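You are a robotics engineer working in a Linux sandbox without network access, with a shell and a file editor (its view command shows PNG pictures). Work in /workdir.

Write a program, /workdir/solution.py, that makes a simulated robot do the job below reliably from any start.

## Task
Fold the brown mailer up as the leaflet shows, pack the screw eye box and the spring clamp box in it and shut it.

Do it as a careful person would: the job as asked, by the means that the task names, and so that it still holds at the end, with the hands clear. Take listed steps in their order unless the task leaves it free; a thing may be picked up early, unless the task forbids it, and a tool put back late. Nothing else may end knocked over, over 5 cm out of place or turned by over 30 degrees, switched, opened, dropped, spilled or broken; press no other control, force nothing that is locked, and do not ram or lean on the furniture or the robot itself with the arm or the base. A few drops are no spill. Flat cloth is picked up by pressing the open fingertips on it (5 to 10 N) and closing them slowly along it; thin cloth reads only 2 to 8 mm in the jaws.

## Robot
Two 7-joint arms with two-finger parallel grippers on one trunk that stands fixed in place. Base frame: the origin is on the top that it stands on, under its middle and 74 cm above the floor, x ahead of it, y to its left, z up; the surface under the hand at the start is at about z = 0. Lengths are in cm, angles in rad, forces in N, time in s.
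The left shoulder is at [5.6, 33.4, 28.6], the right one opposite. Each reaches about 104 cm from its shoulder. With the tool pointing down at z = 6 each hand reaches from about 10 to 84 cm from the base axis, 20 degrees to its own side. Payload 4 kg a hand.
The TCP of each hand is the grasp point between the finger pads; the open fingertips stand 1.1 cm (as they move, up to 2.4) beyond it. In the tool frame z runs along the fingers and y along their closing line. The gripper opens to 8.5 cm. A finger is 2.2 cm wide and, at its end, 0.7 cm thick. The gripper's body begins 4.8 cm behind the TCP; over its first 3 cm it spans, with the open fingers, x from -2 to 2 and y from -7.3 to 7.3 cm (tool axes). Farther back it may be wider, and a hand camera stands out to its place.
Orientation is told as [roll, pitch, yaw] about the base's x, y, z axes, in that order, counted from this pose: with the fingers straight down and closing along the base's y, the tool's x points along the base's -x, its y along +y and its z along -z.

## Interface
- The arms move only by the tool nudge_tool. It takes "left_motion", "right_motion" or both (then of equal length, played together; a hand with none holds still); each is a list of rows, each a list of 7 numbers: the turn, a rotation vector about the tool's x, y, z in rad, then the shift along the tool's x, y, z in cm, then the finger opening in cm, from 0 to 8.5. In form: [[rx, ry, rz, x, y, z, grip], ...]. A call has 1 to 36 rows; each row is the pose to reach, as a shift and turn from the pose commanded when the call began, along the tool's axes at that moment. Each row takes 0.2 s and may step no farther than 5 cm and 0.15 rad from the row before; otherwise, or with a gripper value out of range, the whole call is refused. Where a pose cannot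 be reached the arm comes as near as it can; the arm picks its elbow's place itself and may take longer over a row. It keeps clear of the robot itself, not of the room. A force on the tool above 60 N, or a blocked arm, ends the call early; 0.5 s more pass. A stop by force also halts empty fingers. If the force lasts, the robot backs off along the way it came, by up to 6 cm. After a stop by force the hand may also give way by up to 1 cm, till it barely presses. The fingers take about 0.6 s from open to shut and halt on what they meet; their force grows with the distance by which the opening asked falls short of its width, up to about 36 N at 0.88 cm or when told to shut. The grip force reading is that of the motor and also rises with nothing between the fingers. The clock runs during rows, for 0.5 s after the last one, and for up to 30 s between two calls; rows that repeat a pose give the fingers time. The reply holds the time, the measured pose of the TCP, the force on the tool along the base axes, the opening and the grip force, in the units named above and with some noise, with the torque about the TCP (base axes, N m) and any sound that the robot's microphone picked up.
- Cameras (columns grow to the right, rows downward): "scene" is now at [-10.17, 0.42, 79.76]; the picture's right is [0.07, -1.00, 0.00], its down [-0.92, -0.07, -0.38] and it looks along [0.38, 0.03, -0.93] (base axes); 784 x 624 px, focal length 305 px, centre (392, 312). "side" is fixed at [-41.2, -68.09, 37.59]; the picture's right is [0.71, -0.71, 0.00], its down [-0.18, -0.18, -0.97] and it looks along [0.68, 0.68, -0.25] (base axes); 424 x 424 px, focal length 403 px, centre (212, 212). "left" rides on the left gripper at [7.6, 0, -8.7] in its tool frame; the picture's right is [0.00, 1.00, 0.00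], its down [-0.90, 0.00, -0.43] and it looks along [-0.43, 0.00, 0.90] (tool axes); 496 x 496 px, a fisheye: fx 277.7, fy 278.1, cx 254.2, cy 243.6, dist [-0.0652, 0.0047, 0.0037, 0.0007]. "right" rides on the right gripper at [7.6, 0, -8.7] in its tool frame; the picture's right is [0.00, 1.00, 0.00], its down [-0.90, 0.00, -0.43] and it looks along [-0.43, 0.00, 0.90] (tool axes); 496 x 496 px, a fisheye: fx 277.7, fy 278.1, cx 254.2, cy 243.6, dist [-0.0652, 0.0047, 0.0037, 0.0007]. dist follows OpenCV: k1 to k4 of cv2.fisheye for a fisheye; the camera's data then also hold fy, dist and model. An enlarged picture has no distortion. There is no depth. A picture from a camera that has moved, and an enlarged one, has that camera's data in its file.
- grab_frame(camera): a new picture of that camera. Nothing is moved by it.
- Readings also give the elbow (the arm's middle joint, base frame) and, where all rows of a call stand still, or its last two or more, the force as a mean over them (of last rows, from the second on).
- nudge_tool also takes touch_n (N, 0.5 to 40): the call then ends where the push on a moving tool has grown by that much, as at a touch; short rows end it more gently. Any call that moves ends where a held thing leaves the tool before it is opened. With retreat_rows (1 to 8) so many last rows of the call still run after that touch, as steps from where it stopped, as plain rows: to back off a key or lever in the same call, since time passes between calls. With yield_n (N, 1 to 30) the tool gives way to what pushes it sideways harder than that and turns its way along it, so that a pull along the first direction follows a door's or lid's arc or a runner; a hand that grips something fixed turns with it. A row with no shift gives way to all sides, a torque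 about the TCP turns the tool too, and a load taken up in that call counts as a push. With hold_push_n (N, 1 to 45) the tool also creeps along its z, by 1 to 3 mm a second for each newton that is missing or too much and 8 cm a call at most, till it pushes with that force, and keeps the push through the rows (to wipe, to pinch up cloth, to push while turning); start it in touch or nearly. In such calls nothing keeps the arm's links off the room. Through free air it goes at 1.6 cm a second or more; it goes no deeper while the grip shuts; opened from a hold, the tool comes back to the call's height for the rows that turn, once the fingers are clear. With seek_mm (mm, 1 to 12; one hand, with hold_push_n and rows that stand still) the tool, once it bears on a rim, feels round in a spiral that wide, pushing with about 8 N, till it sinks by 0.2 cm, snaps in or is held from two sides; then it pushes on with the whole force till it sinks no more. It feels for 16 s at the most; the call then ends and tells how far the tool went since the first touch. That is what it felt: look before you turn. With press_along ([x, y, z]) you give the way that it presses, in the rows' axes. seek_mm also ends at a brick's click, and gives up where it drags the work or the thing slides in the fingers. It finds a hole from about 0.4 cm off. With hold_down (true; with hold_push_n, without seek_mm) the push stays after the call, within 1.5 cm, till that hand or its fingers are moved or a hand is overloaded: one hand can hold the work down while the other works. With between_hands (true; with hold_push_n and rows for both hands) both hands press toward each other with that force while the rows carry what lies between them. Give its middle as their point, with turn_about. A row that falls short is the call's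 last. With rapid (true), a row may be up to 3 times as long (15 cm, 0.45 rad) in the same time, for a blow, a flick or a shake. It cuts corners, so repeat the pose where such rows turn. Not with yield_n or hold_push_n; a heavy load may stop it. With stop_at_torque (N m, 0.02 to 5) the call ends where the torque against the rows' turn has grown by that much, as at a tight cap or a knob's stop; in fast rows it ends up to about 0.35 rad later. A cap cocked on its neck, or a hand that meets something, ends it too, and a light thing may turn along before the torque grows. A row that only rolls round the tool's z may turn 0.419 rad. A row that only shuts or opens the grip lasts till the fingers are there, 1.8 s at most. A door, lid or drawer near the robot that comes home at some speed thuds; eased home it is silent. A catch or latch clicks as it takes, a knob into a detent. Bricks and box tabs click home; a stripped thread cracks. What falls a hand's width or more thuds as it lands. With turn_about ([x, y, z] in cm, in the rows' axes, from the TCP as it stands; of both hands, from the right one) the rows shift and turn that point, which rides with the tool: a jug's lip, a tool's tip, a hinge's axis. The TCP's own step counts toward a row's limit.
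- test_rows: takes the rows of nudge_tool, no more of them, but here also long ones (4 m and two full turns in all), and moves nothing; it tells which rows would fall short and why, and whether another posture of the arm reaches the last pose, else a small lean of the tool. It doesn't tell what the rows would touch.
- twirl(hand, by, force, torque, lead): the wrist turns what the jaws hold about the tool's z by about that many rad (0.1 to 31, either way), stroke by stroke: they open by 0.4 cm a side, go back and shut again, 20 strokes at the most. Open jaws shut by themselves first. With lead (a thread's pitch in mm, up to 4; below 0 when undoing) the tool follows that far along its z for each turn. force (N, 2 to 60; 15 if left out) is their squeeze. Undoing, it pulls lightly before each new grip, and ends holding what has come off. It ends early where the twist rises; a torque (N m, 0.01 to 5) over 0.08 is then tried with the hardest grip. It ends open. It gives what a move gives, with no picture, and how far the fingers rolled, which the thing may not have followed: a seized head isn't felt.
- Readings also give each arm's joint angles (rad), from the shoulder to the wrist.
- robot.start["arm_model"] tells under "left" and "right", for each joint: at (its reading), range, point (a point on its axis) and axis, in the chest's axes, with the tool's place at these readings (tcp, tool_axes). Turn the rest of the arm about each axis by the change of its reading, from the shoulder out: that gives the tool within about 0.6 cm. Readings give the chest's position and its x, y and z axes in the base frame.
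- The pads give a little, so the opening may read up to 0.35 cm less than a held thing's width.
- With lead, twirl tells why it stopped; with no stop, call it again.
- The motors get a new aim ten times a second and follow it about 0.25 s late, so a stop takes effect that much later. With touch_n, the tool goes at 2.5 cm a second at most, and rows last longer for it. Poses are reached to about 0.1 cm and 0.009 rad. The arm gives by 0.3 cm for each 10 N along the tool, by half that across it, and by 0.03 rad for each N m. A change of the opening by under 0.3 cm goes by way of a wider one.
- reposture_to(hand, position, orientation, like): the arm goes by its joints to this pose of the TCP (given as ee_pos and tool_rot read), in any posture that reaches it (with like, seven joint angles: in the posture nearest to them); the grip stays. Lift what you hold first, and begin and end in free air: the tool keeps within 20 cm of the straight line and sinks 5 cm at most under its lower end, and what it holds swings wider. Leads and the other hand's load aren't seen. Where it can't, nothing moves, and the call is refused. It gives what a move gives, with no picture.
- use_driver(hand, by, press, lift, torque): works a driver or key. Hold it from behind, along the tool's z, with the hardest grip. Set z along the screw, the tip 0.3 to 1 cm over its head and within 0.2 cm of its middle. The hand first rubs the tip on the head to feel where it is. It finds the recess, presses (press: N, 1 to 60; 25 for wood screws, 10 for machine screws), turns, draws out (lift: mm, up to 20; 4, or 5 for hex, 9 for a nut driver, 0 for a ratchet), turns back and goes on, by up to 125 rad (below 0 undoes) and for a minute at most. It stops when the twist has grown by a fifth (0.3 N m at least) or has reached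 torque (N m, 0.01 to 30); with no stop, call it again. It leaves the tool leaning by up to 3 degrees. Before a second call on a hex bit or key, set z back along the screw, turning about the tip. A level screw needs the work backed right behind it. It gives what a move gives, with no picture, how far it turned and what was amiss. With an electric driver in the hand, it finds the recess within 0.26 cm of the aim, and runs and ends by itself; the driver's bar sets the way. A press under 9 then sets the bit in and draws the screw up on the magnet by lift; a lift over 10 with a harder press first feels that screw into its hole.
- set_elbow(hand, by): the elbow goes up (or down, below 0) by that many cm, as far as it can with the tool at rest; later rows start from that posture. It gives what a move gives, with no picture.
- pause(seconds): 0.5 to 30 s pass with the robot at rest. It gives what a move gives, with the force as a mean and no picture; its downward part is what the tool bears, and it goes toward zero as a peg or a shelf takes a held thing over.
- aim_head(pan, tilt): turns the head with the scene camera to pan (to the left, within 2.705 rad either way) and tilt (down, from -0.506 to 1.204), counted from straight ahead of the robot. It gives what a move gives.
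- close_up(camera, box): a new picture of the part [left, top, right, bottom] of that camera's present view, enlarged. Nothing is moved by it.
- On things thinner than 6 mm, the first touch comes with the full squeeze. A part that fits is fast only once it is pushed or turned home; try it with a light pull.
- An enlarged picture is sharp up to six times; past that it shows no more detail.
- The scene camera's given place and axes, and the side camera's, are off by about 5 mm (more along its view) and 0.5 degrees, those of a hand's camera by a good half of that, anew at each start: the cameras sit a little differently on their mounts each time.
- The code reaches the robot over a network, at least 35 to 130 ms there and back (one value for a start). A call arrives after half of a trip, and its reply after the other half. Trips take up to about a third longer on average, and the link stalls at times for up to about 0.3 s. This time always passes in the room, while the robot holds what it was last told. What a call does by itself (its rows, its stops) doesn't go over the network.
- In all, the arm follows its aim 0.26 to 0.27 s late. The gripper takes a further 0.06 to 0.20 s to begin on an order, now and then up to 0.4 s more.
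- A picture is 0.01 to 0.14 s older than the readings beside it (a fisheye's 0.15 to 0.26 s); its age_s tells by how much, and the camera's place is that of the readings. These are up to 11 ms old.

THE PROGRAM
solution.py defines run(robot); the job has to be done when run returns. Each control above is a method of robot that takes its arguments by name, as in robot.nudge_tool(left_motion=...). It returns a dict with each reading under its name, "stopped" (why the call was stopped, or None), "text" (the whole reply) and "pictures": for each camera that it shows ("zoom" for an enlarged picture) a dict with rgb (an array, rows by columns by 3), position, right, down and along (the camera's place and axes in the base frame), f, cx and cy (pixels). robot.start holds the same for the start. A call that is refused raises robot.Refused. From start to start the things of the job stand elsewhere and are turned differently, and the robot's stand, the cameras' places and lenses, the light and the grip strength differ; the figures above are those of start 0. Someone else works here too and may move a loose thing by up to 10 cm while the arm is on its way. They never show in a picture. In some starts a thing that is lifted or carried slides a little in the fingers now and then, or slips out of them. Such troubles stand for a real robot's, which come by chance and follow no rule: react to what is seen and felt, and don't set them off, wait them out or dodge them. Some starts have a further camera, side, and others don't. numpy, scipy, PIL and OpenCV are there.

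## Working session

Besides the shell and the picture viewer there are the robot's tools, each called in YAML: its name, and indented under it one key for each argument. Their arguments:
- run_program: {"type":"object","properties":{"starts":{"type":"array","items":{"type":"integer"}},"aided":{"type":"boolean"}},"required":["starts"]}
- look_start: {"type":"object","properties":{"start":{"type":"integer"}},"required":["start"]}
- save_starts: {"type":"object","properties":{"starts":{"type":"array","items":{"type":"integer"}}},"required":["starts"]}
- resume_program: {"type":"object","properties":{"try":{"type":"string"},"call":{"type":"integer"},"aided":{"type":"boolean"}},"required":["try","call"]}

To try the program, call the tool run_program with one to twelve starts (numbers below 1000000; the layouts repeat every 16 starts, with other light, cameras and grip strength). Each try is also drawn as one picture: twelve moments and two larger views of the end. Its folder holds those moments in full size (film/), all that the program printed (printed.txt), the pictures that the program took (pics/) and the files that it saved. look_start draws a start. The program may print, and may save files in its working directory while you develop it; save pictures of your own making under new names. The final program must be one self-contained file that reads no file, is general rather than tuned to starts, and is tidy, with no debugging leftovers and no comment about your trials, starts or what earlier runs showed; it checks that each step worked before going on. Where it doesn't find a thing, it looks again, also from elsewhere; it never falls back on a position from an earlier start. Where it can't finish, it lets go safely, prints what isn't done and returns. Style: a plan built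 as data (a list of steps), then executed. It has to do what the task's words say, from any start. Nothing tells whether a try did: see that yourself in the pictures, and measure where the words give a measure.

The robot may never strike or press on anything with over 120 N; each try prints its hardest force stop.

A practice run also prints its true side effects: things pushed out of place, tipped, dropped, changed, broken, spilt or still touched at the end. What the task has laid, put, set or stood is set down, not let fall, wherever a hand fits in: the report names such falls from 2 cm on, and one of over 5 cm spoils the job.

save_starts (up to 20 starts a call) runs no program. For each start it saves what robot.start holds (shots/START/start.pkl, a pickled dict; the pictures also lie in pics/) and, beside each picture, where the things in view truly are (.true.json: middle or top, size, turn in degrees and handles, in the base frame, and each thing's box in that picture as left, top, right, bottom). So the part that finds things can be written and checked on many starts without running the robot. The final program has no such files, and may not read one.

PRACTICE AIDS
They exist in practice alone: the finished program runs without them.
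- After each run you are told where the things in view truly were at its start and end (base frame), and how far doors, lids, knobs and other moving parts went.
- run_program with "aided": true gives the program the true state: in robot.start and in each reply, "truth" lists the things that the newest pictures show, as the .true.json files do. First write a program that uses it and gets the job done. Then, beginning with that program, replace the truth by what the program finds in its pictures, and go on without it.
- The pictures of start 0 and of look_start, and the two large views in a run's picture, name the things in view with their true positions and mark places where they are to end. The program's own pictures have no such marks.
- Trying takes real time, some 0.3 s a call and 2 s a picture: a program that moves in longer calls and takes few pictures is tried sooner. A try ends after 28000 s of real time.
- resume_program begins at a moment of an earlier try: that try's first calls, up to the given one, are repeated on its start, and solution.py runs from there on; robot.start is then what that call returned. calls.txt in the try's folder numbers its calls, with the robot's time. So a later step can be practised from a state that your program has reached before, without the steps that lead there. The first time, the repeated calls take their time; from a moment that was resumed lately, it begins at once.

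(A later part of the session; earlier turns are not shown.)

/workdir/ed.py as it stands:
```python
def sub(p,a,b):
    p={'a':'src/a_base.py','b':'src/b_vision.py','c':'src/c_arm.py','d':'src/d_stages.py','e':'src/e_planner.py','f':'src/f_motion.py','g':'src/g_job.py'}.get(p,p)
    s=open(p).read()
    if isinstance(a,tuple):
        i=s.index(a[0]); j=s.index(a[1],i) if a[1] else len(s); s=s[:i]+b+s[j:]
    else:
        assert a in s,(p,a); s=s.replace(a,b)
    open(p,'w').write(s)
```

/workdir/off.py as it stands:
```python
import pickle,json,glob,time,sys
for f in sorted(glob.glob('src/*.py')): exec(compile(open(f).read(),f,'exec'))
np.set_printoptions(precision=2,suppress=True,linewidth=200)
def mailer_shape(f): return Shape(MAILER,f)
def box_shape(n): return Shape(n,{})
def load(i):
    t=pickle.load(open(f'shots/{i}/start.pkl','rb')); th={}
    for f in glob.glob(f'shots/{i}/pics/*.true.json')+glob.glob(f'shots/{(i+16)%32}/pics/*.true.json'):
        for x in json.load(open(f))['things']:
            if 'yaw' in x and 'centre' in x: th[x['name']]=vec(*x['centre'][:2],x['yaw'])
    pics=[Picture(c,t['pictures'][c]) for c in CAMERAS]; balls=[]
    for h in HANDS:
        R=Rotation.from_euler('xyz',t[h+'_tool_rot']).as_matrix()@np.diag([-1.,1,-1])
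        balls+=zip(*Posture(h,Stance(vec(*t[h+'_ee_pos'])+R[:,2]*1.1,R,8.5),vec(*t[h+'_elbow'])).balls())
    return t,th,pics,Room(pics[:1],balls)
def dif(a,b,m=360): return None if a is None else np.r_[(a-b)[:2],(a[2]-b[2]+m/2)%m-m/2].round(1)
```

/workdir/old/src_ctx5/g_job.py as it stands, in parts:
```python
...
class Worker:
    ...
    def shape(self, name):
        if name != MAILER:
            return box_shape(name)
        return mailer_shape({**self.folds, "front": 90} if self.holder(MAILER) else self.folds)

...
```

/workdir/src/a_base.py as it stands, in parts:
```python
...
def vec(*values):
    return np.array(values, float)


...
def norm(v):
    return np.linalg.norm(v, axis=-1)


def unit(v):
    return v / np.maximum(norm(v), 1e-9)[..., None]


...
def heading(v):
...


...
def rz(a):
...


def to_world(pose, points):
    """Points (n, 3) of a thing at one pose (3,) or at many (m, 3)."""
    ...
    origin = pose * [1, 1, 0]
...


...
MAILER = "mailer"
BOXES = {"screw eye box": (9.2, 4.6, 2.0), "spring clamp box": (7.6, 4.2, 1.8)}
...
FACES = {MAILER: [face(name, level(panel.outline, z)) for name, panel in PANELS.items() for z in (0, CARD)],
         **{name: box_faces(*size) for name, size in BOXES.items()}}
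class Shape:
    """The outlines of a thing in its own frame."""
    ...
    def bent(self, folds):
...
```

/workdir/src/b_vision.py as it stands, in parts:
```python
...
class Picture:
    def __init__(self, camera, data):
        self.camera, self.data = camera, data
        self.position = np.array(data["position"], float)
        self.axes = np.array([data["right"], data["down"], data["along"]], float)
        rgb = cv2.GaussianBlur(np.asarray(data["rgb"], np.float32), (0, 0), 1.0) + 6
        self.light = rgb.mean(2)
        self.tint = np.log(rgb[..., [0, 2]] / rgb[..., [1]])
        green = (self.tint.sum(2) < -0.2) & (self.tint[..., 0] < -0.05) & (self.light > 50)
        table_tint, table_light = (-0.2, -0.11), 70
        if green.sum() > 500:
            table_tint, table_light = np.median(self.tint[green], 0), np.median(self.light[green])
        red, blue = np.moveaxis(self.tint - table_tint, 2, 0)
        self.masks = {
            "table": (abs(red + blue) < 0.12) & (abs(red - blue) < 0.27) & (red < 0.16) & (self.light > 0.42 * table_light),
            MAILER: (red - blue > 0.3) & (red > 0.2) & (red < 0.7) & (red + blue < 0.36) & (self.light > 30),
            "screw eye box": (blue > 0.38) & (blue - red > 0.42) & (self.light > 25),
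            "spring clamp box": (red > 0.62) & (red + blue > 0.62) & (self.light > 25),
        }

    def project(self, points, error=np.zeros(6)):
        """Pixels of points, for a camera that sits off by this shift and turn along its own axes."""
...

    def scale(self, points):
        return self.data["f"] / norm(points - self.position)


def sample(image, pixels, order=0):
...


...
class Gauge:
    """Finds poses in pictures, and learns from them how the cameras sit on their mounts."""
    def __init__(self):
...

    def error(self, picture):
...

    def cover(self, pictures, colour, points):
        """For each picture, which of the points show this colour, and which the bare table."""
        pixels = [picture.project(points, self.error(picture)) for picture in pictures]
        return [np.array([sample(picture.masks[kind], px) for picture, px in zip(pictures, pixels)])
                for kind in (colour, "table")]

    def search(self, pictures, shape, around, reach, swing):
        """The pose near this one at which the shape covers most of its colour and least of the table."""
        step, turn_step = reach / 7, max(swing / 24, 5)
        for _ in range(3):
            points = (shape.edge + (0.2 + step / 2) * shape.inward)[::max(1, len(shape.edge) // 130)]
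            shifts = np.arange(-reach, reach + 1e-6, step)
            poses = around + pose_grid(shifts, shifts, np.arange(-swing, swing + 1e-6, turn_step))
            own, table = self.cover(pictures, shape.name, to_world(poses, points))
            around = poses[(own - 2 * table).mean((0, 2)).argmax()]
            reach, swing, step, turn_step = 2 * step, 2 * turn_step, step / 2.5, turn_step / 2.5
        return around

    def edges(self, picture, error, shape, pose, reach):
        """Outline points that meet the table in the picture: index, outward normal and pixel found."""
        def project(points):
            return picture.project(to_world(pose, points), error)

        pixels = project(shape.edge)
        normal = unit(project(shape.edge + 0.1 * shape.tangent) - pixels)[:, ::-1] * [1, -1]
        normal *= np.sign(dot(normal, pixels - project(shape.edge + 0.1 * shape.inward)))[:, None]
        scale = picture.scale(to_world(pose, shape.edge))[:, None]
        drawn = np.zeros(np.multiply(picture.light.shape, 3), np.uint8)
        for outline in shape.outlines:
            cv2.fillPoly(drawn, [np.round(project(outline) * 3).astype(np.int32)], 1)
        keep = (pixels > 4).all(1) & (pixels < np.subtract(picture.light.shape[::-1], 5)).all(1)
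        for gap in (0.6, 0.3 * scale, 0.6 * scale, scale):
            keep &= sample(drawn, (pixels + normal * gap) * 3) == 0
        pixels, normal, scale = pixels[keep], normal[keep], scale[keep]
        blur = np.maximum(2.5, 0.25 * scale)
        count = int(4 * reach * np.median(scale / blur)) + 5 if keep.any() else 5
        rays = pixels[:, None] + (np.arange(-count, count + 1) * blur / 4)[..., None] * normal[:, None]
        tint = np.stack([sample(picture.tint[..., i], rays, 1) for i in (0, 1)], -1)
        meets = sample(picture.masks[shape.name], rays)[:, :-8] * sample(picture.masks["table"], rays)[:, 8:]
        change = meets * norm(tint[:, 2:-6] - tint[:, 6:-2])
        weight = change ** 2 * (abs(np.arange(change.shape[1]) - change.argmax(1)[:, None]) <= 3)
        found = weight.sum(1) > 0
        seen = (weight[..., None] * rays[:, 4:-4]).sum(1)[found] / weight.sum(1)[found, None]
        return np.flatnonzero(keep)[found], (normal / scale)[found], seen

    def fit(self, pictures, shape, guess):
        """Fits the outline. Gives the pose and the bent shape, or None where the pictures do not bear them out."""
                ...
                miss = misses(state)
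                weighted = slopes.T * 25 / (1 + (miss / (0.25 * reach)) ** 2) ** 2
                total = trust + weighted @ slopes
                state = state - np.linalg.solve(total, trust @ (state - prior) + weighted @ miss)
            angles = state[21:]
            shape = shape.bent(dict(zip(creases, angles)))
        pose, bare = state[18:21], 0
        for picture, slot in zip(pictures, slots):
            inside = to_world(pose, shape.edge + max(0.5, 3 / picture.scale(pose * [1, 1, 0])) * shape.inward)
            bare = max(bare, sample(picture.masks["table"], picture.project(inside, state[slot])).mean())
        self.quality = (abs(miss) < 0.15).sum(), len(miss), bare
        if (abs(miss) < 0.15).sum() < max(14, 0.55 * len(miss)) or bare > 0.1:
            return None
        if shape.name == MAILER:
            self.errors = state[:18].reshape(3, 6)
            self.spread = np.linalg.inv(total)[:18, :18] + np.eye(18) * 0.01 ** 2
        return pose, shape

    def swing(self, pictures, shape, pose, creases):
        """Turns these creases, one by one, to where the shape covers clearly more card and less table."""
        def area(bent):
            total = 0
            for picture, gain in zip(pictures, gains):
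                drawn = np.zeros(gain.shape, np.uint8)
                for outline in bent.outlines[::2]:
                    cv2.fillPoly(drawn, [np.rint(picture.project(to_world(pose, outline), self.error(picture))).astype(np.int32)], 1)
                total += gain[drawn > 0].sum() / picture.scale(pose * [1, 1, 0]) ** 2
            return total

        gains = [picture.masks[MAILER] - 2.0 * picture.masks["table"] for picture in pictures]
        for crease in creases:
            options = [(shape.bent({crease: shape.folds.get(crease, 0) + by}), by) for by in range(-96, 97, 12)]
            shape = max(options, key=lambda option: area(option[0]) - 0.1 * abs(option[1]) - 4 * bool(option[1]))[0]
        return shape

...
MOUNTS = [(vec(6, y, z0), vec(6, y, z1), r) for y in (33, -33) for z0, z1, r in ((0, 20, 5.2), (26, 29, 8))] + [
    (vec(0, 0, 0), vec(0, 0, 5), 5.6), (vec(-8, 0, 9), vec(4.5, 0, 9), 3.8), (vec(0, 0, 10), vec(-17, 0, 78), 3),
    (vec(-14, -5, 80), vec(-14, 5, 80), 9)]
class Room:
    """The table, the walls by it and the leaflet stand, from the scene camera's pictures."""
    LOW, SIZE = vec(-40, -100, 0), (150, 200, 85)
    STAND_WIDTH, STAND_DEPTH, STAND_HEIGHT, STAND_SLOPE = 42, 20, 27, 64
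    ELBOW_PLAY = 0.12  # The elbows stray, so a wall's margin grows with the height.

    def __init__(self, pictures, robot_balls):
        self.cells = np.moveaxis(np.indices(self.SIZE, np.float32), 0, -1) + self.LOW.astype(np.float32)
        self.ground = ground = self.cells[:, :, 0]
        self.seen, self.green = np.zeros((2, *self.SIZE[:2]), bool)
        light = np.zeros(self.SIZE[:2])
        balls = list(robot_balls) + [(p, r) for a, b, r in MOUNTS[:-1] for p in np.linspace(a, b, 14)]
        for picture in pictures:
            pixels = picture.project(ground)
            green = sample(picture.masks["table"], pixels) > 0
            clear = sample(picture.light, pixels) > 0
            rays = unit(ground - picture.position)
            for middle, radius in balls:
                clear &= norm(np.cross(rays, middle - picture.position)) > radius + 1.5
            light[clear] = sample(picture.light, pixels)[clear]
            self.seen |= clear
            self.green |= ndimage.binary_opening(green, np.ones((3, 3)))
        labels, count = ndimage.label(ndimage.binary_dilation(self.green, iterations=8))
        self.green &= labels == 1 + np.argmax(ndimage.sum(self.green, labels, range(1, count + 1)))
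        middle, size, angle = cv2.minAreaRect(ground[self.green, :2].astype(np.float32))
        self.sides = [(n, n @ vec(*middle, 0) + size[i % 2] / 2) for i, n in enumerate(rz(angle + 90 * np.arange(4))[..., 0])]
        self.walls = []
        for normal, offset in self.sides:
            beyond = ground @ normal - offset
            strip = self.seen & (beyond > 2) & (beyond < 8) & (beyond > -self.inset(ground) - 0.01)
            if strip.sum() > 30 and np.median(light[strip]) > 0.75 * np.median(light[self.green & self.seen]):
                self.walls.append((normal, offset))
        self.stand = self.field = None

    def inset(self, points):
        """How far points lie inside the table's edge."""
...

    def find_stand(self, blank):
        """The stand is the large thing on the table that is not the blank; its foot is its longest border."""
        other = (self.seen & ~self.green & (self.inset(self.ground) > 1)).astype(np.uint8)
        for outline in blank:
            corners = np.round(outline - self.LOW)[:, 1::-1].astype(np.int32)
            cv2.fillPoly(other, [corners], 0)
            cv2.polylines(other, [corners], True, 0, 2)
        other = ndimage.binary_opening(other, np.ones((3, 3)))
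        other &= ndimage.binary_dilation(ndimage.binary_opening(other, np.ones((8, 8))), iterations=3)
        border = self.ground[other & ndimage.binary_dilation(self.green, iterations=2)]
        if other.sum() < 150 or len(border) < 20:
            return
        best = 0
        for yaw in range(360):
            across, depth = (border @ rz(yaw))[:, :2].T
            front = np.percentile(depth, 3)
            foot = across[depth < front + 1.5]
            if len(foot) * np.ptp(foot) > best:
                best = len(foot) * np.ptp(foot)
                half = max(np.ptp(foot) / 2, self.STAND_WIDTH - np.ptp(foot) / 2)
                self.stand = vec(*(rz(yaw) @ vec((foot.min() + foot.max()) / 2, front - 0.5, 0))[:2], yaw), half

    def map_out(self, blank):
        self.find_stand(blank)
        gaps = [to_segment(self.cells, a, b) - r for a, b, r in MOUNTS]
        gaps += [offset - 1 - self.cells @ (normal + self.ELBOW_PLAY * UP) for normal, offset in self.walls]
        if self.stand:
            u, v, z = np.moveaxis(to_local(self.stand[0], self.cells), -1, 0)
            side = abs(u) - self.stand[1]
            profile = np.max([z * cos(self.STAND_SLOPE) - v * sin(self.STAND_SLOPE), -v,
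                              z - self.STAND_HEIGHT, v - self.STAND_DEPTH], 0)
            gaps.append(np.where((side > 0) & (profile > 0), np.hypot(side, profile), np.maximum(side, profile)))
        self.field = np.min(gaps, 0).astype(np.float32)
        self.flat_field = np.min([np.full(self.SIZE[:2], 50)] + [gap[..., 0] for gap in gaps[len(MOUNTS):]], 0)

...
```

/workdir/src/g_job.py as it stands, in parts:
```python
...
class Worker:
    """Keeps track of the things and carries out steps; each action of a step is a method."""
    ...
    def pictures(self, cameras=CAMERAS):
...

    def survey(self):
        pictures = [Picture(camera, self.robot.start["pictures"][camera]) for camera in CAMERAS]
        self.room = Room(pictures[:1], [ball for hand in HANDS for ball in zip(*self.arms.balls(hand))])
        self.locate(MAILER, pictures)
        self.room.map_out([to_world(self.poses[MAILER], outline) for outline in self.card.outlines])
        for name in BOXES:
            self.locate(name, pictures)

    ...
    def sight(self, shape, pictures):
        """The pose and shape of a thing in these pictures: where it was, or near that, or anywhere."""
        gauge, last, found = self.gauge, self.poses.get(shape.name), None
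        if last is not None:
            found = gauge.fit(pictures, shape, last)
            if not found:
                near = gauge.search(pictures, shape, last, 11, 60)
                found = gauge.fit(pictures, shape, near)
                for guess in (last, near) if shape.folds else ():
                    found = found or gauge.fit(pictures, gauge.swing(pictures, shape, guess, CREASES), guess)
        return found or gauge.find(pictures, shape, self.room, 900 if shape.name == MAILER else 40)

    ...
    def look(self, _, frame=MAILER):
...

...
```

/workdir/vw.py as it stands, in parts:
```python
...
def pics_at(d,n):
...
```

View /workdir/v/o.png

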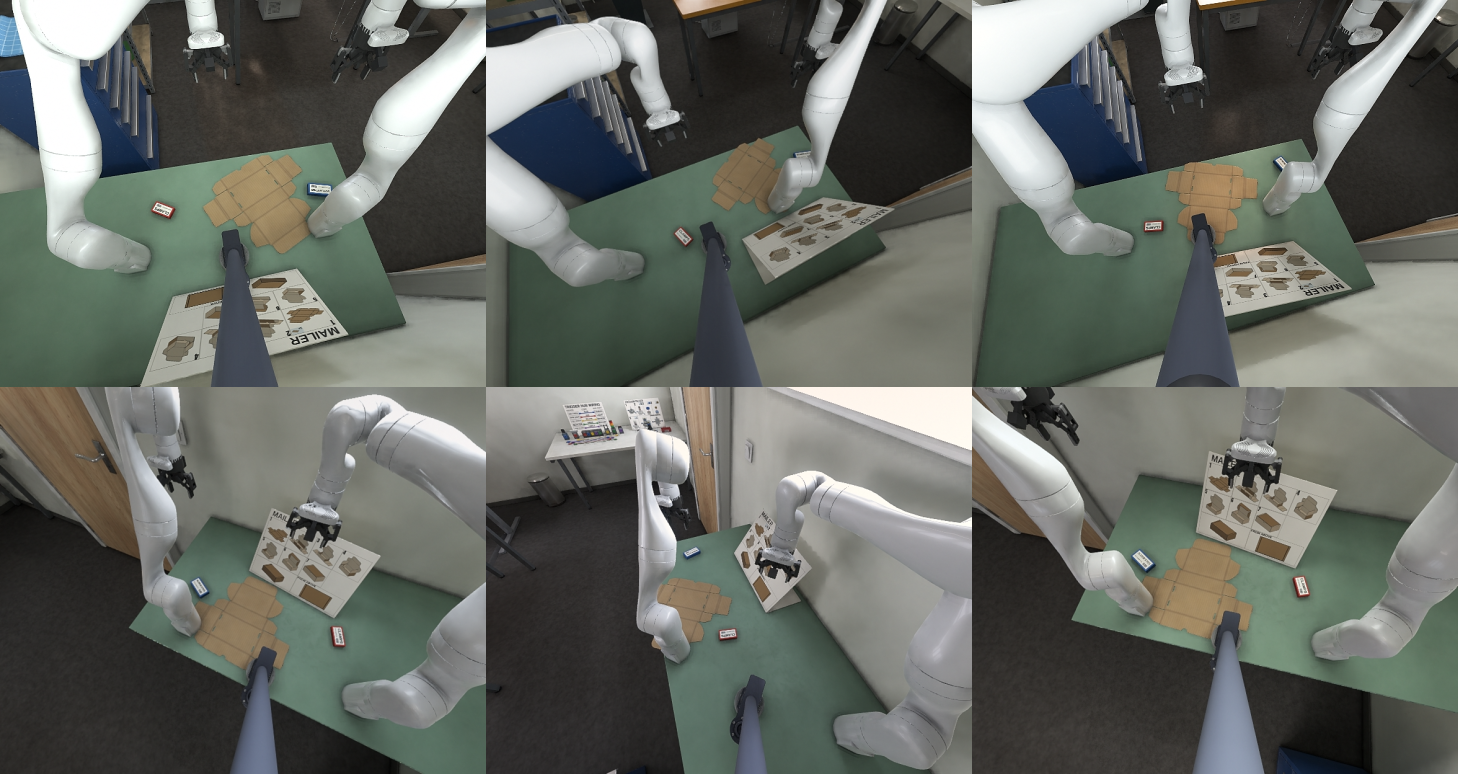

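```bash
cd /workdir && python3 - <<'E'
from ed import sub
sub('b',('    def __init__(self, pictures, robot_balls):','        labels, count = ndimage.label(ndimage'),'''    def __init__(self, picture, robot_balls):
        self.cells = np.moveaxis(np.indices(self.SIZE, np.float32), 0, -1) + self.LOW.astype(np.float32)
        self.ground = ground = self.cells[:, :, 0]
        pixels, rays = picture.project(ground), ground - picture.position
        light = sample(picture.light, pixels)
        self.green = ndimage.binary_opening(sample(picture.masks["table"], pixels) > 0, np.ones((3, 3)))
        self.seen = light > 0
        for middle, radius in robot_balls + [(p, r) for a, b, r in MOUNTS[:-1] for p in np.linspace(a, b, 14)]:
            self.seen &= norm(np.cross(unit(rays), middle - picture.position)) > radius + 1.5
''')
sub('b',('        self.walls = []\n','        self.stand = self.field = None'),'''        bright = light > 0.75 * np.median(light[self.green & self.seen])
        strips = [(self.seen & (abs(ground @ n - offset - 5) < 3) & (ground @ n - offset > -self.inset(ground) - 0.01), n, offset)
                  for n, offset in self.sides]
        floor = ground + rays * self.TABLE_HEIGHT / picture.position[2]
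        self.walls, floor_in_view = [], np.ones_like(bright)
        for strip, normal, offset in sorted(strips, key=lambda side: -bright[side[0]].sum()):
            if bright[strip & floor_in_view].sum() > max(30, (strip & floor_in_view).sum() / 2):
                self.walls.append((normal, offset))
                floor_in_view &= floor @ normal < offset - 10
''')
sub('b','''    STAND_WIDTH, STAND_DEPTH''','''    TABLE_HEIGHT = 74
    STAND_WIDTH, STAND_DEPTH''')
sub('b',"from the scene camera's pictures.","from the scene camera's picture.")
sub('b',('        best = 0\n        for yaw in range(360):','    def map_out'),'''        feet = []
        for yaw in range(360):
            across, depth = (border @ rz(yaw))[:, :2].T
            front = np.percentile(depth, 3)
            feet.append((across[depth < front + 1.5], front, yaw))
        foot, front, yaw = max(feet, key=lambda option: len(option[0]) * np.ptp(option[0]))
        across, depth = (self.ground[self.green] @ rz(yaw))[:, :2].T
        beside = across[abs(depth - front - 4) < 1]
        low = beside[beside < foot.min()].max(initial=min(foot.min(), foot.max() - self.STAND_WIDTH))
        high = beside[beside > foot.max()].min(initial=max(foot.max(), foot.min() + self.STAND_WIDTH))
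        self.stand = vec(*(rz(yaw) @ vec((low + high) / 2, front - 0.5, 0))[:2], yaw), (high - low) / 2

''')
sub('g','Room(pictures[:1], ','Room(pictures[0], ')
sub('off.py','Room(pics[:1],balls)','Room(pics[0],balls)')
sub('b','''self.light > 25),
        }
''','''self.light > 25),
        }
        self.around = {name: self.masks["table"] | (self.masks[MAILER] & (name in BOXES)) for name in FACES}
''')
sub('b','''        """For each picture, which of the points show this colour, and which the bare table."""
        pixels = [picture.project(points, self.error(picture)) for picture in pictures]
        return [np.array([sample(picture.masks[kind], px) for picture, px in zip(pictures, pixels)])
                for kind in (colour, "table")]
''','''        """For each picture and point, a gain where it shows the thing's colour and a loss where it shows its ground."""
        return np.array([sample(p.masks[name] - 2.0 * p.around[name], p.project(points, self.error(p))) for p in pictures])
''')
sub('b','def cover(self, pictures, colour, points)','def cover(self, pictures, name, points)')
sub('b','''            own, table = self.cover(pictures, shape.name, to_world(poses, points))
            around = poses[(own - 2 * table).mean((0, 2)).argmax()]''','''            around = poses[self.cover(pictures, shape.name, to_world(poses, points)).mean((0, 2)).argmax()]''')
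sub('b','sample(picture.masks["table"], rays)[:, 8:]','sample(picture.around[shape.name], rays)[:, 8:]')
sub('b','sample(picture.masks["table"], picture.project(inside','sample(picture.around[shape.name], picture.project(inside')
E
grep -n "Room(" *.py | grep -v solution; export OMP_NUM_THREADS=1; (python3 t3.py $(seq 0 15) > /tmp/o1 & python3 t3.py $(seq 16 31) > /tmp/o2; wait); cat /tmp/o1 /tmp/o2 | sed -E 's/ +/ /g; s/\[ /[/g'
```

```text
off.py:15:    return t,th,pics,Room(pics[0],balls)
0 [0.3 0.2 -0.2] 696/709 0.00 [0.2 -0.1 -0.7] [0.1 0.6 -0.2] W (0, 64) S [-0.4 0.9 0. ] 21
1 [0.1 0.1 0.5] 581/607 0.00 [0.2 0.4 0.6] [0.1 -0.2 0.2] W (180, 29) S None 23
2 [-0. -0. -0.] 502/520 0.00 [0. 0.2 -0.4] [0.1 -0.3 1.1] W (-179, 30) (91, 96) S None None
3 [-0.1 -0.1 -0.4] 630/661 0.01 [-0.3 -0.1 1. ] [-0. 0.2 -0.1] W (-46, 45) S [0.9 1. -1. ] 21
4 [0.3 0. 0. ] 541/568 0.00 None [0.3 0.4 -0. ] W (0, 65) S [-0.1 -0.1 2. ] 21
5 [-0. -0.1 0.1] 400/423 0.00 [-0.1 -0.4 -0.7] [0. 0.2 -1. ] W (-45, 44) S [-1. -0.9 1. ] 21
6 [-0.3 -0.1 0.3] 422/439 0.00 [-0.2 0.2 1.6] [-0.5 -0.5 -0.1] W (180, 35) S None None
7 [-0.2 -0.1 -0.1] 515/538 0.00 [-0.1 0.2 0.9] [-0. -0.6 -0. ] W (180, 30) S None 25
8 [0.2 -0.3 -0.2] 465/483 0.00 [0. -0.1 0.3] [0.2 -0.6 1.1] W (179, 32) S None 22
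9 [0.4 -0.1 0.1] 428/454 0.00 [0.2 -0. -1.4] [0.4 -0.4 0. ] W (180, 33) S None None
10 [-0.2 -0.2 0.5] 518/574 0.00 [-0.2 -0.3 -0.5] [-0. 0.2 0.8] W (-45, 46) S [2.3 1. -1. ] 21
11 [0.1 0.1 0.3] 425/443 0.00 [0.2 0.4 0.3] [-0. -0.1 1. ] W S None 22
12 [0.3 -0. 0.9] 562/580 0.00 [-0. -0.2 0.9] [0.5 0.3 0.3] W (0, 64) S [-0.7 1.3 0. ] 21
13 [0.4 -0.5 -0.6] 494/516 0.00 [0.3 -0.2 -0.1] [0.6 -0.8 0.3] W (180, 33) S None 23
14 [0.1 0.2 0. ] 596/612 0.00 [-0. 0.3 -0.2] [0.3 -0.1 -0.4] W S None None
15 [0.3 -0.1 -0.3] 461/484 0.00 [0.2 -0.3 -0.3] [0.4 0.1 2.5] W (0, 65) S [0.4 1. -1. ] 21
16 [0.5 0.1 -0.1] 567/574 0.00 [0.3 -0.2 -0.1] [0.3 0.6 0.5] W (0, 65) S [0.3 -0.1 -1. ] 21
17 [0.1 -0.2 0.6] 553/581 0.00 [0.3 0.1 0.5] [0.1 -0.6 -1.9] W (180, 29) S None 22
18 [0.1 -0.2 0.2] 514/540 0.00 [0.3 -0. -0.5] [0.2 -0.6 0.7] W (180, 29) S None None
19 [0.1 -0.2 -0.6] 563/579 0.00 [-0. -0.4 0.3] [0.2 0.2 -0.5] W (-45, 45) S [0.4 -0.1 0. ] 21
20 [0.2 0.2 -0.2] 524/554 0.00 [0.1 0.2 0.8] [0.1 0.5 0.9] W (0, 63) S [-1.1 0.5 0. ] 21
21 [-0.2 -0.1 0.3] 444/468 0.00 [-0.4 -0.2 -0.3] [-0.1 0.3 -0.8] W (-45, 45) S [1.2 0.3 1. ] 22
22 [-0. -0.5 -0. ] 467/486 0.00 [-0.1 -0.2 -0.8] [0.1 -0.8 -0.1] W (180, 34) S None None
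23 [-0.2 -0.1 -0.3] 449/471 0.00 [-0.2 0.1 -0. ] [0.2 -0.8 -2.4] W (180, 30) (90, 78) S None 25
24 [0.3 0. -0.1] 326/349 0.00 [0.1 0. 0.9] None W (180, 34) S None 23
25 [0.2 -0. 0.2] 490/504 0.00 [0.1 0. -0.2] [0.3 -0.3 -0.9] W (180, 34) S None None
26 [0.3 -0.4 0.5] 576/598 0.00 [0.3 -0.3 1.6] [0.5 -0.1 -0.4] W (-45, 45) S [0.7 1.2 0. ] 21
27 [-0. -0. 0.3] 394/416 0.00 [0. 0.3 0.1] [0. -0.2 -0.9] W (180, 34) S None 14
28 [0.2 -0. 0.4] 653/675 0.00 [0.2 -0.2 0.5] [0. 0.2 -0.6] W (1, 65) S [-0.1 0.8 1. ] 21
29 [0. -0.2 -0.6] 558/592 0.00 [-0.1 0.2 0.1] [0.3 -0.4 1.2] W (90, 83) (180, 33) S None 22
30 [0.1 -0.1 0.1] 508/522 0.00 [0. -0.1 -0.2] [0.3 -0.4 -0.1] W (180, 34) S None None
31 [0.3 0.3 -0.3] 641/674 0.00 [0. 0.1 -0.1] [0.4 0.8 2.3] W (0, 63) S [-0.5 2.1 -4. ] 22
```

```bash
cd /workdir && cat dry.py; python3 - <<'E'
exec(open('off.py').read())
for i in (1,2,6,7,8,9,11,13,14):
    t,th,pics,room=load(i); print(i,[ (k,v) for k,v in th.items() if 'leaf' in k])
    room.find_stand([to_world(th['brown mailer'],o) for o in mailer_shape({}).outlines]); print(room.stand)
E
```

```text
exec(open('off.py').read()); import os,hashlib
exec(open('t5.py').read().split("exec(open('off.py').read())")[1].split("if __name__")[0])
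class DryArms(Arms):
    rows=0
    def measured(s,h,g): return opened(s.aim[h],g) if hasattr(s,'aim') else Arms.measured(s,h,g)
    def send(s,rows,rapid):
        last=s.aim
        for r in rows:
            for h in r: assert norm(tcp(r[h])-tcp(last[h]))<(15 if rapid else 5) and norm(turn_between(last[h],r[h]))<(25 if rapid else 8.5)
            last=r
        s.aim.update(rows[-1]); s.rows+=len(rows)+3; s.reply=dict(s.reply)
        for h in rows[0]:
            p=Posture(h,s.aim[h]); s.reply[h+'_elbow']=p.limbs[6]; s.reply[h+'_joint angles']=[0]*6+[np.radians(p.last_joint)*(1 if h=='right' else -1)]
        return len(rows)
    def raise_elbow(s,h): pass
    def press(s,g,f): s.play({h:[x] for h,x in g.items()})
    def repose(s,h,g):
        a=s.polar(h); s.aim[h]=g; s.send([{h:g}],1); s.rows+=abs(s.polar(h)-a).max()/4
    def wait(s,t): s.rows+=5*t
    def route(s,h,g,*a):
        m,c=Arms.route(s,h,g,*a); s.note=(h,round(m,1),c[0].round(),c[-1].round()); 
        if m<-0.5:
            P=Posture(h,from_polar(h,np.linspace(c[:-1],c[1:],4,axis=1).reshape(-1,6),4)); b,r=P.balls()
            s.note+=('\n via',c[2].round(),*['\n '+str(np.minimum(x,9).round().astype(int)) for x in (P.slack,P.room_slack(a[0]),ball_gap(b,r,*s.balls(OTHER[h]))+1,(a[1].query(b)[0]-r).min(-1))])
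        if -1.5<m<-0.5: print('   tight',*s.note)
        return m,c
class Dry(Worker):
    def pictures(s,*a): return []
    def locate(s,n,p,shape=None): s.card=Shape(MAILER,s.folds)
    def finish(s,_,task,folds): s.tasks.remove(task); s.folds=folds; s.card=Shape(MAILER,folds)
    def feel(s,*a,**k): pass
    listen=check=regauge=feel
    def press(s,paths,push,**k):
        Worker.press(s,paths,push,**k)
        if len(paths)==2: print('  drag',s.poses[MAILER].round(),[paths[h][0].tip for h in paths],[Posture(h,s.arms.aim[h]).room_slack(s.room).round(1) for h in paths])
class R: pass
os.makedirs('/tmp/plans',exist_ok=True); H=hashlib.md5(''.join(open(f).read() for f in sorted(glob.glob('src/[a-e]*.py'))).encode()).hexdigest()[:6]
for i in map(int,sys.argv[1:]):
    t,th,pics,room=load(i); p=th['brown mailer']; room.map_out([to_world(p,o) for o in mailer_shape({}).outlines])
    r=R(); r.start=t; w=Dry(r); w.arms=DryArms(r); w.room=room; w.card=Shape(MAILER,{}); R.Refused=KeyError; w.poses.update({MAILER:p,**{n:th[n] for n in BOXES}}); f=f'/tmp/plans/{i}_{H}'
    try:
        if not os.path.exists(f):
            P=Planner(room,w.poses,JOB); S=P.plan({}); pickle.dump(S,open(f,'wb')); print(i,round(P.solve(JOB,{})[0][0,P.cell(p)]),show(P,S,p) if os.environ.get('V') else '')
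        for a,paths,o in pickle.load(open(f,'rb')): getattr(w,a)(paths,**o)
        w.stand_clear(); print(i,'ok',w.arms.rows//5,'s',flush=True)
    except Trouble as e: print(i,'TROUBLE',w.tasks[:1] and w.tasks[0].name,a,e,*w.arms.note,flush=True)
1 []
(array([ -4.93, -31.66,  84.  ]), np.float64(22.63806380395528))
2 []
None
6 []
None
7 []
(array([-21.7 , -38.12, 274.  ]), np.float64(25.078614203983857))
8 []
(array([ -7.54, -23.27, 100.  ]), np.float64(22.30356345185138))
9 []
None
11 []
(array([ -7.5, -11.5,  90. ]), np.float64(22.5))
13 []
(array([ -7.83, -16.83,  85.  ]), np.float64(22.625025661259105))
14 []
None
```

```bash
cd /workdir && python3 - <<'E'
from ed import sub
sub('b','''            self.seen &= norm(np.cross(unit(rays), middle - picture.position)) > radius + 1.5
''','''            sight = middle - picture.position
            self.seen &= norm(np.cross(unit(rays), sight)) > radius + 0.02 * norm(sight)
''')
sub('b','vec(-17, 0, 78), 3)','vec(-17, 0, 78), 2)')
E
cat > /tmp/c.py <<'E'
exec(open('off.py').read())
for i in range(32):
    t,th,pics,room=load(i)
    room.find_stand([to_world(th['brown mailer'],o) for o in mailer_shape({}).outlines]); print(i,room.stand and (room.stand[0].round(),round(room.stand[1])),*[(round(heading(n)),round(o)) for n,o in room.walls],end=' | ' if i%2==0 else '\n')
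E
python3 /tmp/c.py | sed 's/array//g; s/  */ /g'
```

```text
0 (([ 41., 8., 270.]), 21) (0, 64) | 1 (([ -5., -32., 84.]), 23) (180, 29)
2 (([-8., 2., 92.]), 22) (-179, 30) (91, 96) | 3 (([ 56., 28., 233.]), 21) (-46, 45)
4 (([ 36., 0., 262.]), 21) (0, 65) | 5 (([ 51., 19., 225.]), 21) (-45, 44)
6 (([-13., 1., 88.]), 21) (180, 35) | 7 (([-22., -38., 274.]), 25) (180, 30)
8 (([ -8., -23., 100.]), 22) (179, 32) | 9 (([-10., 2., 88.]), 22) (180, 33)
10 (([ 49., 19., 216.]), 21) (-45, 46) | 11 (([ -7., -12., 90.]), 22)
12 (([ 39., 4., 264.]), 21) (0, 64) | 13 (([ -8., -17., 85.]), 23) (180, 33)
14 (([-10., 2., 88.]), 21) | 15 (([ 36., -3., 265.]), 22) (0, 65)
16 (([ 41., 11., 265.]), 20) (0, 65) | 17 (([ -5., -32., 84.]), 22) (180, 29)
18 (([-8., 2., 92.]), 22) (180, 29) | 19 (([ 56., 27., 234.]), 21) (-45, 45)
20 (([ 34., 1., 260.]), 21) (0, 63) | 21 (([ 53., 20., 225.]), 22) (-45, 45)
22 (([-10., 2., 96.]), 21) (180, 34) | 23 (([-21., -38., 274.]), 25) (180, 30) (90, 78)
24 (([ -9., -21., 101.]), 23) (180, 34) | 25 (([-11., 3., 89.]), 22) (180, 34)
26 (([ 47., 19., 217.]), 21) (-45, 45) | 27 (([-29., -25., 274.]), 24) (180, 34)
28 (([ 40., 3., 265.]), 21) (1, 65) | 29 (([ -8., -16., 87.]), 23) (180, 33) (90, 83)
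30 (([-10., 1., 88.]), 22) (180, 34) | 31 (([ 35., -3., 264.]), 21) (0, 63)
```

```bash
cd /workdir && python3 - <<'E'
from ed import sub
sub('b','''            feet.append((across[depth < front + 1.5], front, yaw))
''','''            if front > (blank[0][0] @ rz(yaw))[1]:
                feet.append((across[depth < front + 1.5], front, yaw))
''')
sub('b','its foot is its longest border.','its foot faces the blank.')
E
python3 /tmp/c.py | sed 's/array//g; s/  */ /g' | grep " 7 \| 23 \| 27 "
cat > looks.py <<'E'
# python3 looks.py RUN_startN... : replays the looks of a run with the present vision code
exec(open('vw.py').read().split("if __name__")[0])
class RoomStub:
    def inset(s,p): return 5
for d in sys.argv[1:]:
    o=[]; n=0
    for f in sorted(glob.glob(d+'/look*.pkl'),key=lambda f:int(re.search(r'look(\d+)',f)[1])):
        L=pickle.load(open(f,'rb'))
        if L['last'] is None: continue
        w=Worker.__new__(Worker); w.gauge=g=Gauge(); g.errors,g.spread=L['errors'],L['spread']; w.poses={L['name']:L['last']}; w.room=RoomStub()
        try: P=pics_at(d,L['k'])
        except IndexError: continue
        r=w.sight(Shape(L['name'],L['folds']),P); e=r and dif(r[0],L['true'],360 if L['name']==MAILER else 180); n+=1
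        if r is None or (abs(e)>[.45,.45,2]).any(): o.append(f"{f.split('look')[1][:-4]}:{e} %d/%d,%.2f"%g.quality)
    print(d[5:],n,*o,sep=' | ')
E
export OMP_NUM_THREADS=1; time (ls -d runs/065* | xargs -n1 -P2 python3 looks.py | sed -E 's/ +/ /g; s/\[ /[/g')
```

```text
6 (([-13., 1., 88.]), 21) (180, 35) | 7 (([ -1., -34., 93.]), 22) (180, 30)
22 (([-10., 2., 96.]), 21) (180, 34) | 23 (([ -1., -34., 92.]), 22) (180, 30) (90, 78)
26 (([ 47., 19., 217.]), 21) (-45, 45) | 27 (([ -7., -12., 93.]), 22) (180, 34)
065_start11 | 20
065_start12 | 28 | 217:[0.1 1. 0.2] 167/263,0.04 | 225sp:None 55/61,0.44 | 225sc:None 0/0,0.00 | 261sc:None 0/0,0.00 | 264sc:None 126/150,0.15
065_start0 | 33 | 277sc:None 59/67,0.15 | 280sc:None 55/67,0.16 | 288sc:None 0/0,0.00 | 293sc:None 0/0,0.00 | 299sc:None 0/0,0.00 | 303sc:None 0/0,0.00 | 316:[-0.6 -3.4 -0.2] 133/224,0.08
065_start15 | 8 | 76sp:None 30/45,0.16
065_start21 | 35 | 18sp:None 4/4,0.06
065_start3 | 24
065_start4 | 23 | 18sc:None 3/3,0.07 | 21sc:None 1/2,0.03 | 25sc:None 0/0,0.00 | 230sp:None 44/82,0.02
065_start8 | 22 | 66sc:None 0/0,0.00 | 69sc:None 0/0,0.00 | 77sc:None 0/0,0.00
real	0m51.216s
user	1m28.794s
sys	0m5.557s
```

```bash
cd /workdir && cat > vv <<'E'
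#!/bin/bash
# ./vv RUN_start:CALL ... : stacked overlays
i=0; for a in "$@"; do python3 vw.py ${a%:*} ${a#*:} $M | cut -c1-${W:-110}; cp v/o.png /tmp/o$i.png; i=$((i+1)); done
python3 -c "
import cv2,numpy as np
cv2.imwrite('v/o.png',cv2.resize(np.vstack([cv2.imread(f'/tmp/o{i}.png') for i in range($i)]),None,fx=${K:-0.75},fy=${K:-0.75},interpolation=cv2.INTER_AREA))"
E
chmod +x vv; ./vv 065_start0:277sc 065_start12:264sc 065_start12:217 065_start0:316
```

```text
[ 29.47  31.6  -79.75] [ 29.3  31.7 101. ] None (np.int64(60), 67, np.float32(0.15277778))
[ 17.23  37.18 -33.14] [ 17.   27.5 128. ] None (np.int64(0), 0, np.float32(1.0))
[ 27.7  -12.31  82.88] [ 27.3 -16.3  83. ] (array([ 27.36, -15.31,  83.16]), {'front': 92, 'back': 89, 'floor'
[  25.39   -8.99 -278.94] [25.5 -8.8 81. ] None (np.int64(224), 299, np.float32(0.121271074))
```

View /workdir/v/o.png

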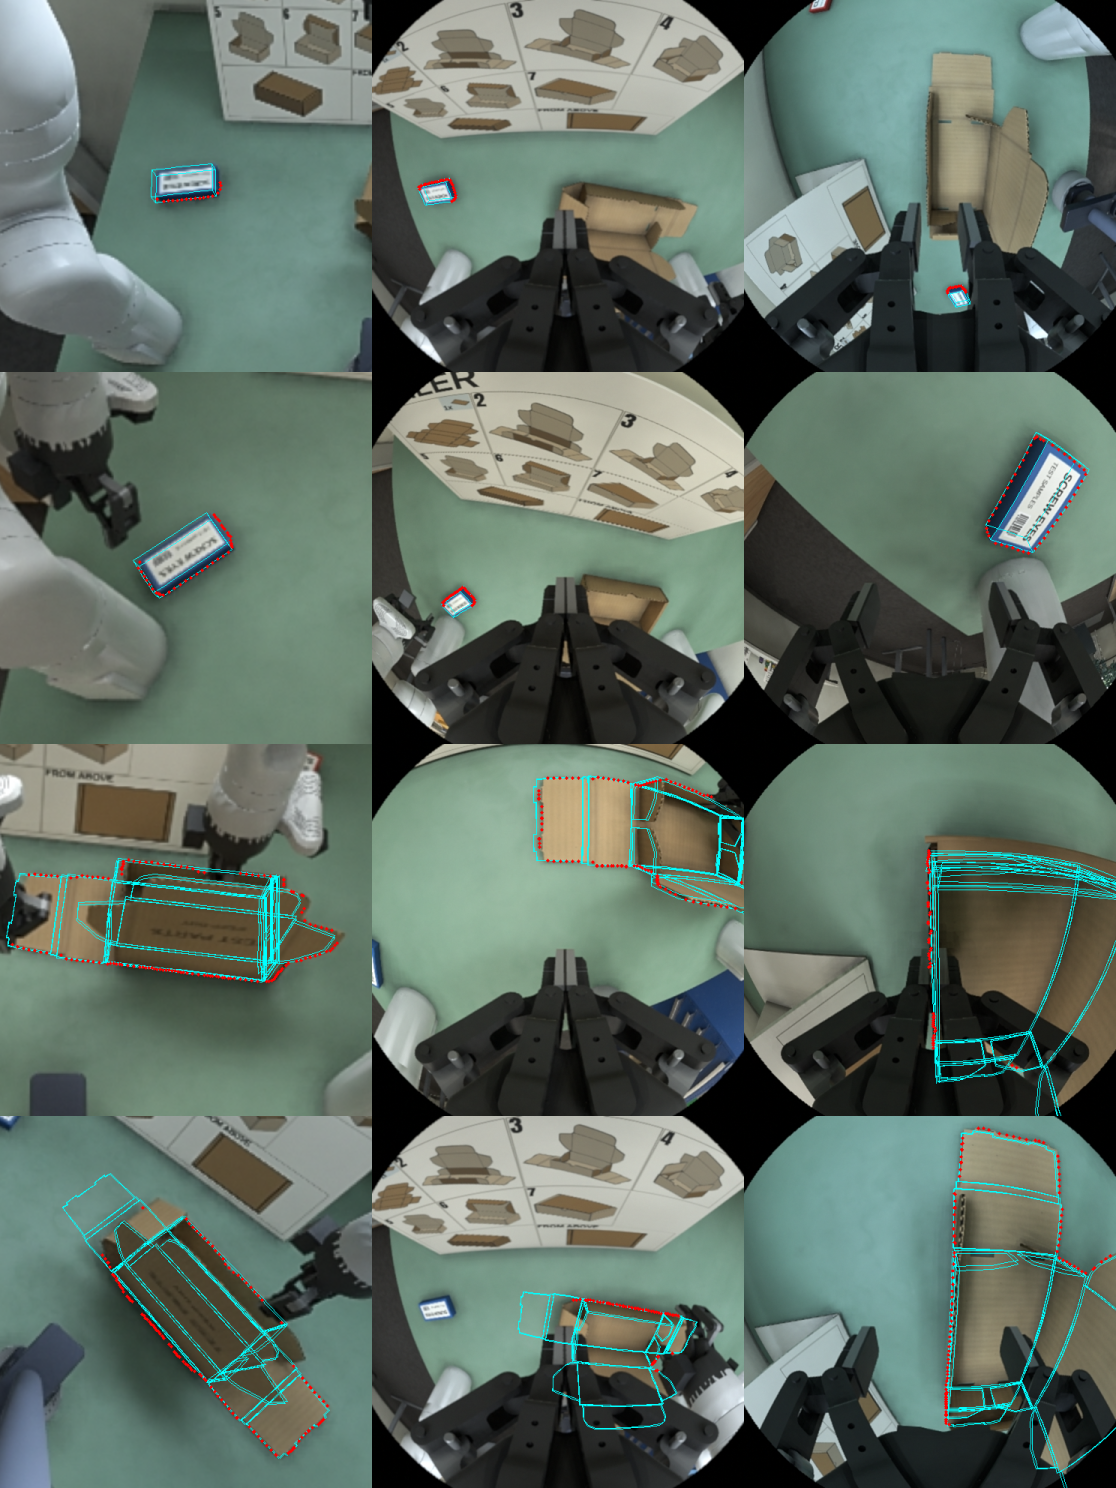

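```bash
cd /workdir && cat > /tmp/d.py <<'E'
exec(open('vw.py').read().split("if __name__")[0])
T=[]
for a in sys.argv[1:]:
    d,n=a.split(':'); d='runs/'+d; L=pickle.load(open(f'{d}/look{n}.pkl','rb')); g=Gauge(); g.errors,g.spread=L['errors'],L['spread']; sh=Shape(L['name'],{}); row=[]
    for p in pics_at(d,L['k']):
        s=p.scale(L['true']*[1,1,0]); px=p.project(to_world(L['true'],sh.edge+max(.5,3/s)*sh.inward),g.error(p)); b=sample(p.around[sh.name],px); print(p.camera,round(s,1),round(b.mean(),2),end='; ')
        c=px.mean(0); k=14/s; im=np.ascontiguousarray(p.data['rgb'][...,::-1]).copy(); im[p.around[sh.name]]//=2
        im=cv2.warpAffine(im,np.array([[k,0,100-k*c[0]],[0,k,100-k*c[1]]]),(200,200),flags=0)
        for q,x in zip(px,b): cv2.circle(im,tuple(np.rint((q-c)*k+100).astype(int).tolist()),1,(0,0,255) if x else (0,255,255),-1)
        row.append(im)
    T.append(np.vstack(row)); print()
cv2.imwrite('v/o.png',np.hstack(T))
E
python3 /tmp/d.py 065_start0:277sc 065_start12:264sc 065_start12:225sp 065_start15:76sp 065_start4:230sp 065_start4:18sc 065_start8:66sc
```

```text
scene 3.2 0.09; left 5.6 0.01; right 4.2 0.0; 
scene 4.5 0.11; left 5.2 0.01; right 15.8 0.14; 
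scene 3.8 0.06; left 5.5 0.4; right 6.5 0.0; 
scene 2.9 0.02; left 4.1 0.07; right 3.8 0.0; 
scene 3.4 0.02; left 5.5 0.0; right 4.0 0.0; 
scene 3.9 0.03; left 6.3 0.0; right 18.6 0.13; 
scene 3.9 0.0; left 4.3 0.0; right 4.6 0.0; 
```

View /workdir/v/o.png

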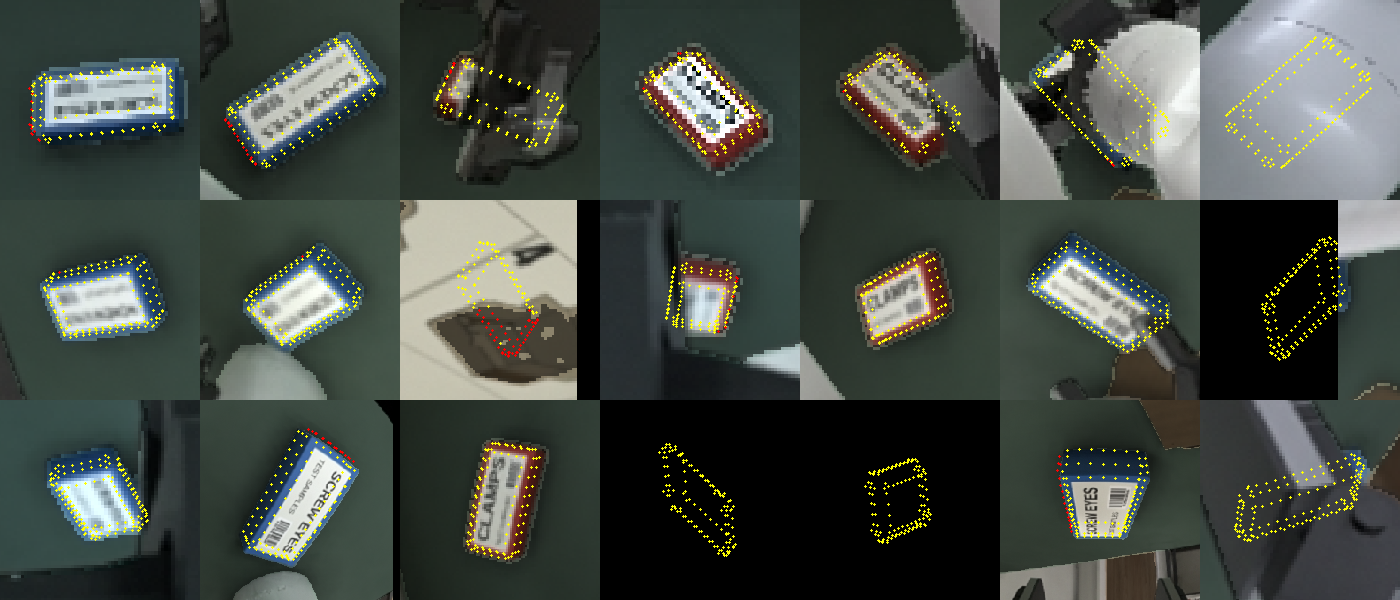

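```bash
cd /workdir && python3 - <<'E'
from ed import sub
sub('b','''        self.around = {name: self.masks["table"] | (self.masks[MAILER] & (name in BOXES)) for name in FACES}
''','')
sub('b','p.masks[name] - 2.0 * p.around[name]','p.gain(name)')
sub('b',('    def cover(self','    def search('),'')
sub('b','''            around = poses[self.cover(pictures, shape.name, to_world(poses, points)).mean((0, 2)).argmax()]''','''            world = to_world(poses, points)
            around = poses[sum(sample(p.gain(shape.name), p.project(world, self.error(p))).sum(1) for p in pictures).argmax()]''')
sub('b','''    def scale(self, points):
''','''    def gain(self, name):
        """A gain where the thing's colour shows and a loss where the table does."""
        return self.masks[name] - 2.0 * self.masks["table"]

    def silhouette(self, outlines, pose, error, zoom=1):
        drawn = np.zeros(np.multiply(self.light.shape, zoom), np.uint8)
        for outline in outlines:
            cv2.fillPoly(drawn, [np.rint(self.project(to_world(pose, outline), error) * zoom).astype(np.int32)], 1)
        return drawn

    def scale(self, points):
''')
sub('b',('        drawn = np.zeros(np.multiply(picture.light.shape, 3)','        keep = (pixels > 4)'),'''        drawn = picture.silhouette(shape.outlines, pose, error, zoom=3)
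''')
sub('b','''        meets = sample(picture.masks[shape.name], rays)[:, :-8] * sample(picture.around[shape.name], rays)[:, 8:]''','''        ground = picture.masks["table"] | (picture.masks[MAILER] & (shape.name in BOXES))
        meets = sample(picture.masks[shape.name], rays)[:, :-8] * sample(ground, rays)[:, 8:]''')
sub('b',('            inside = to_world(pose, shape.edge + max(0.5','        self.quality'),'''            inset = max(0.5, 3 / picture.scale(pose * [1, 1, 0]))
            inside = picture.project(to_world(pose, shape.edge + inset * shape.inward), state[slot])
            core = cv2.erode(picture.silhouette(shape.outlines, pose, state[slot]), np.ones((5, 5)))
            bare = max(bare, sample(core * picture.masks["table"], inside).mean())
''')
sub('b',('        def area(bent):','        for crease in creases:\n            options'),'''        def area(bent):
            return sum(gain[p.silhouette(bent.outlines[::2], pose, self.error(p)) > 0].sum() for p, gain in zip(pictures, gains))

        gains = [p.gain(MAILER) / p.scale(pose * [1, 1, 0]) ** 2 for p in pictures]
''')
sub('g','''            found = gauge.fit(pictures, shape, last)
            if not found:
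''','''            found = gauge.fit(pictures, shape, last)
            if found and norm((found[0] - last) * [1, 1, 0.2]) > 1:
                found = gauge.fit(pictures, shape, found[0])
            if not found:
''')
E
sed -i 's/p.around\[sh.name\]/p.masks["table"]/g' /tmp/d.py
export OMP_NUM_THREADS=1; time (ls -d runs/065* | xargs -n1 -P2 python3 looks.py | sed -E 's/ +/ /g; s/\[ /[/g')
```

```text
065_start11 | 20
065_start0 | 33 | 316:[-0.6 -3.4 -0.2] 133/224,0.07
065_start15 | 8 | 76sp:[-0.4 -0.1 2.2] 29/44,0.00
065_start21 | 35 | 18sp:[-0.5 -0. -0.3] 92/109,0.01
065_start12 | 28 | 225sc:None 0/0,0.00 | 261sc:None 0/0,0.00 | 274sc:[-24.9 -80.4 -38.1] 19/19,0.00
065_start4 | 23 | 230sp:None 39/82,0.00
065_start3 | 24
065_start8 | 22 | 66sc:None 0/0,0.00 | 69sc:None 0/0,0.00 | 77sc:None 0/0,0.00
real	0m35.159s
user	0m59.006s
sys	0m2.703s
```

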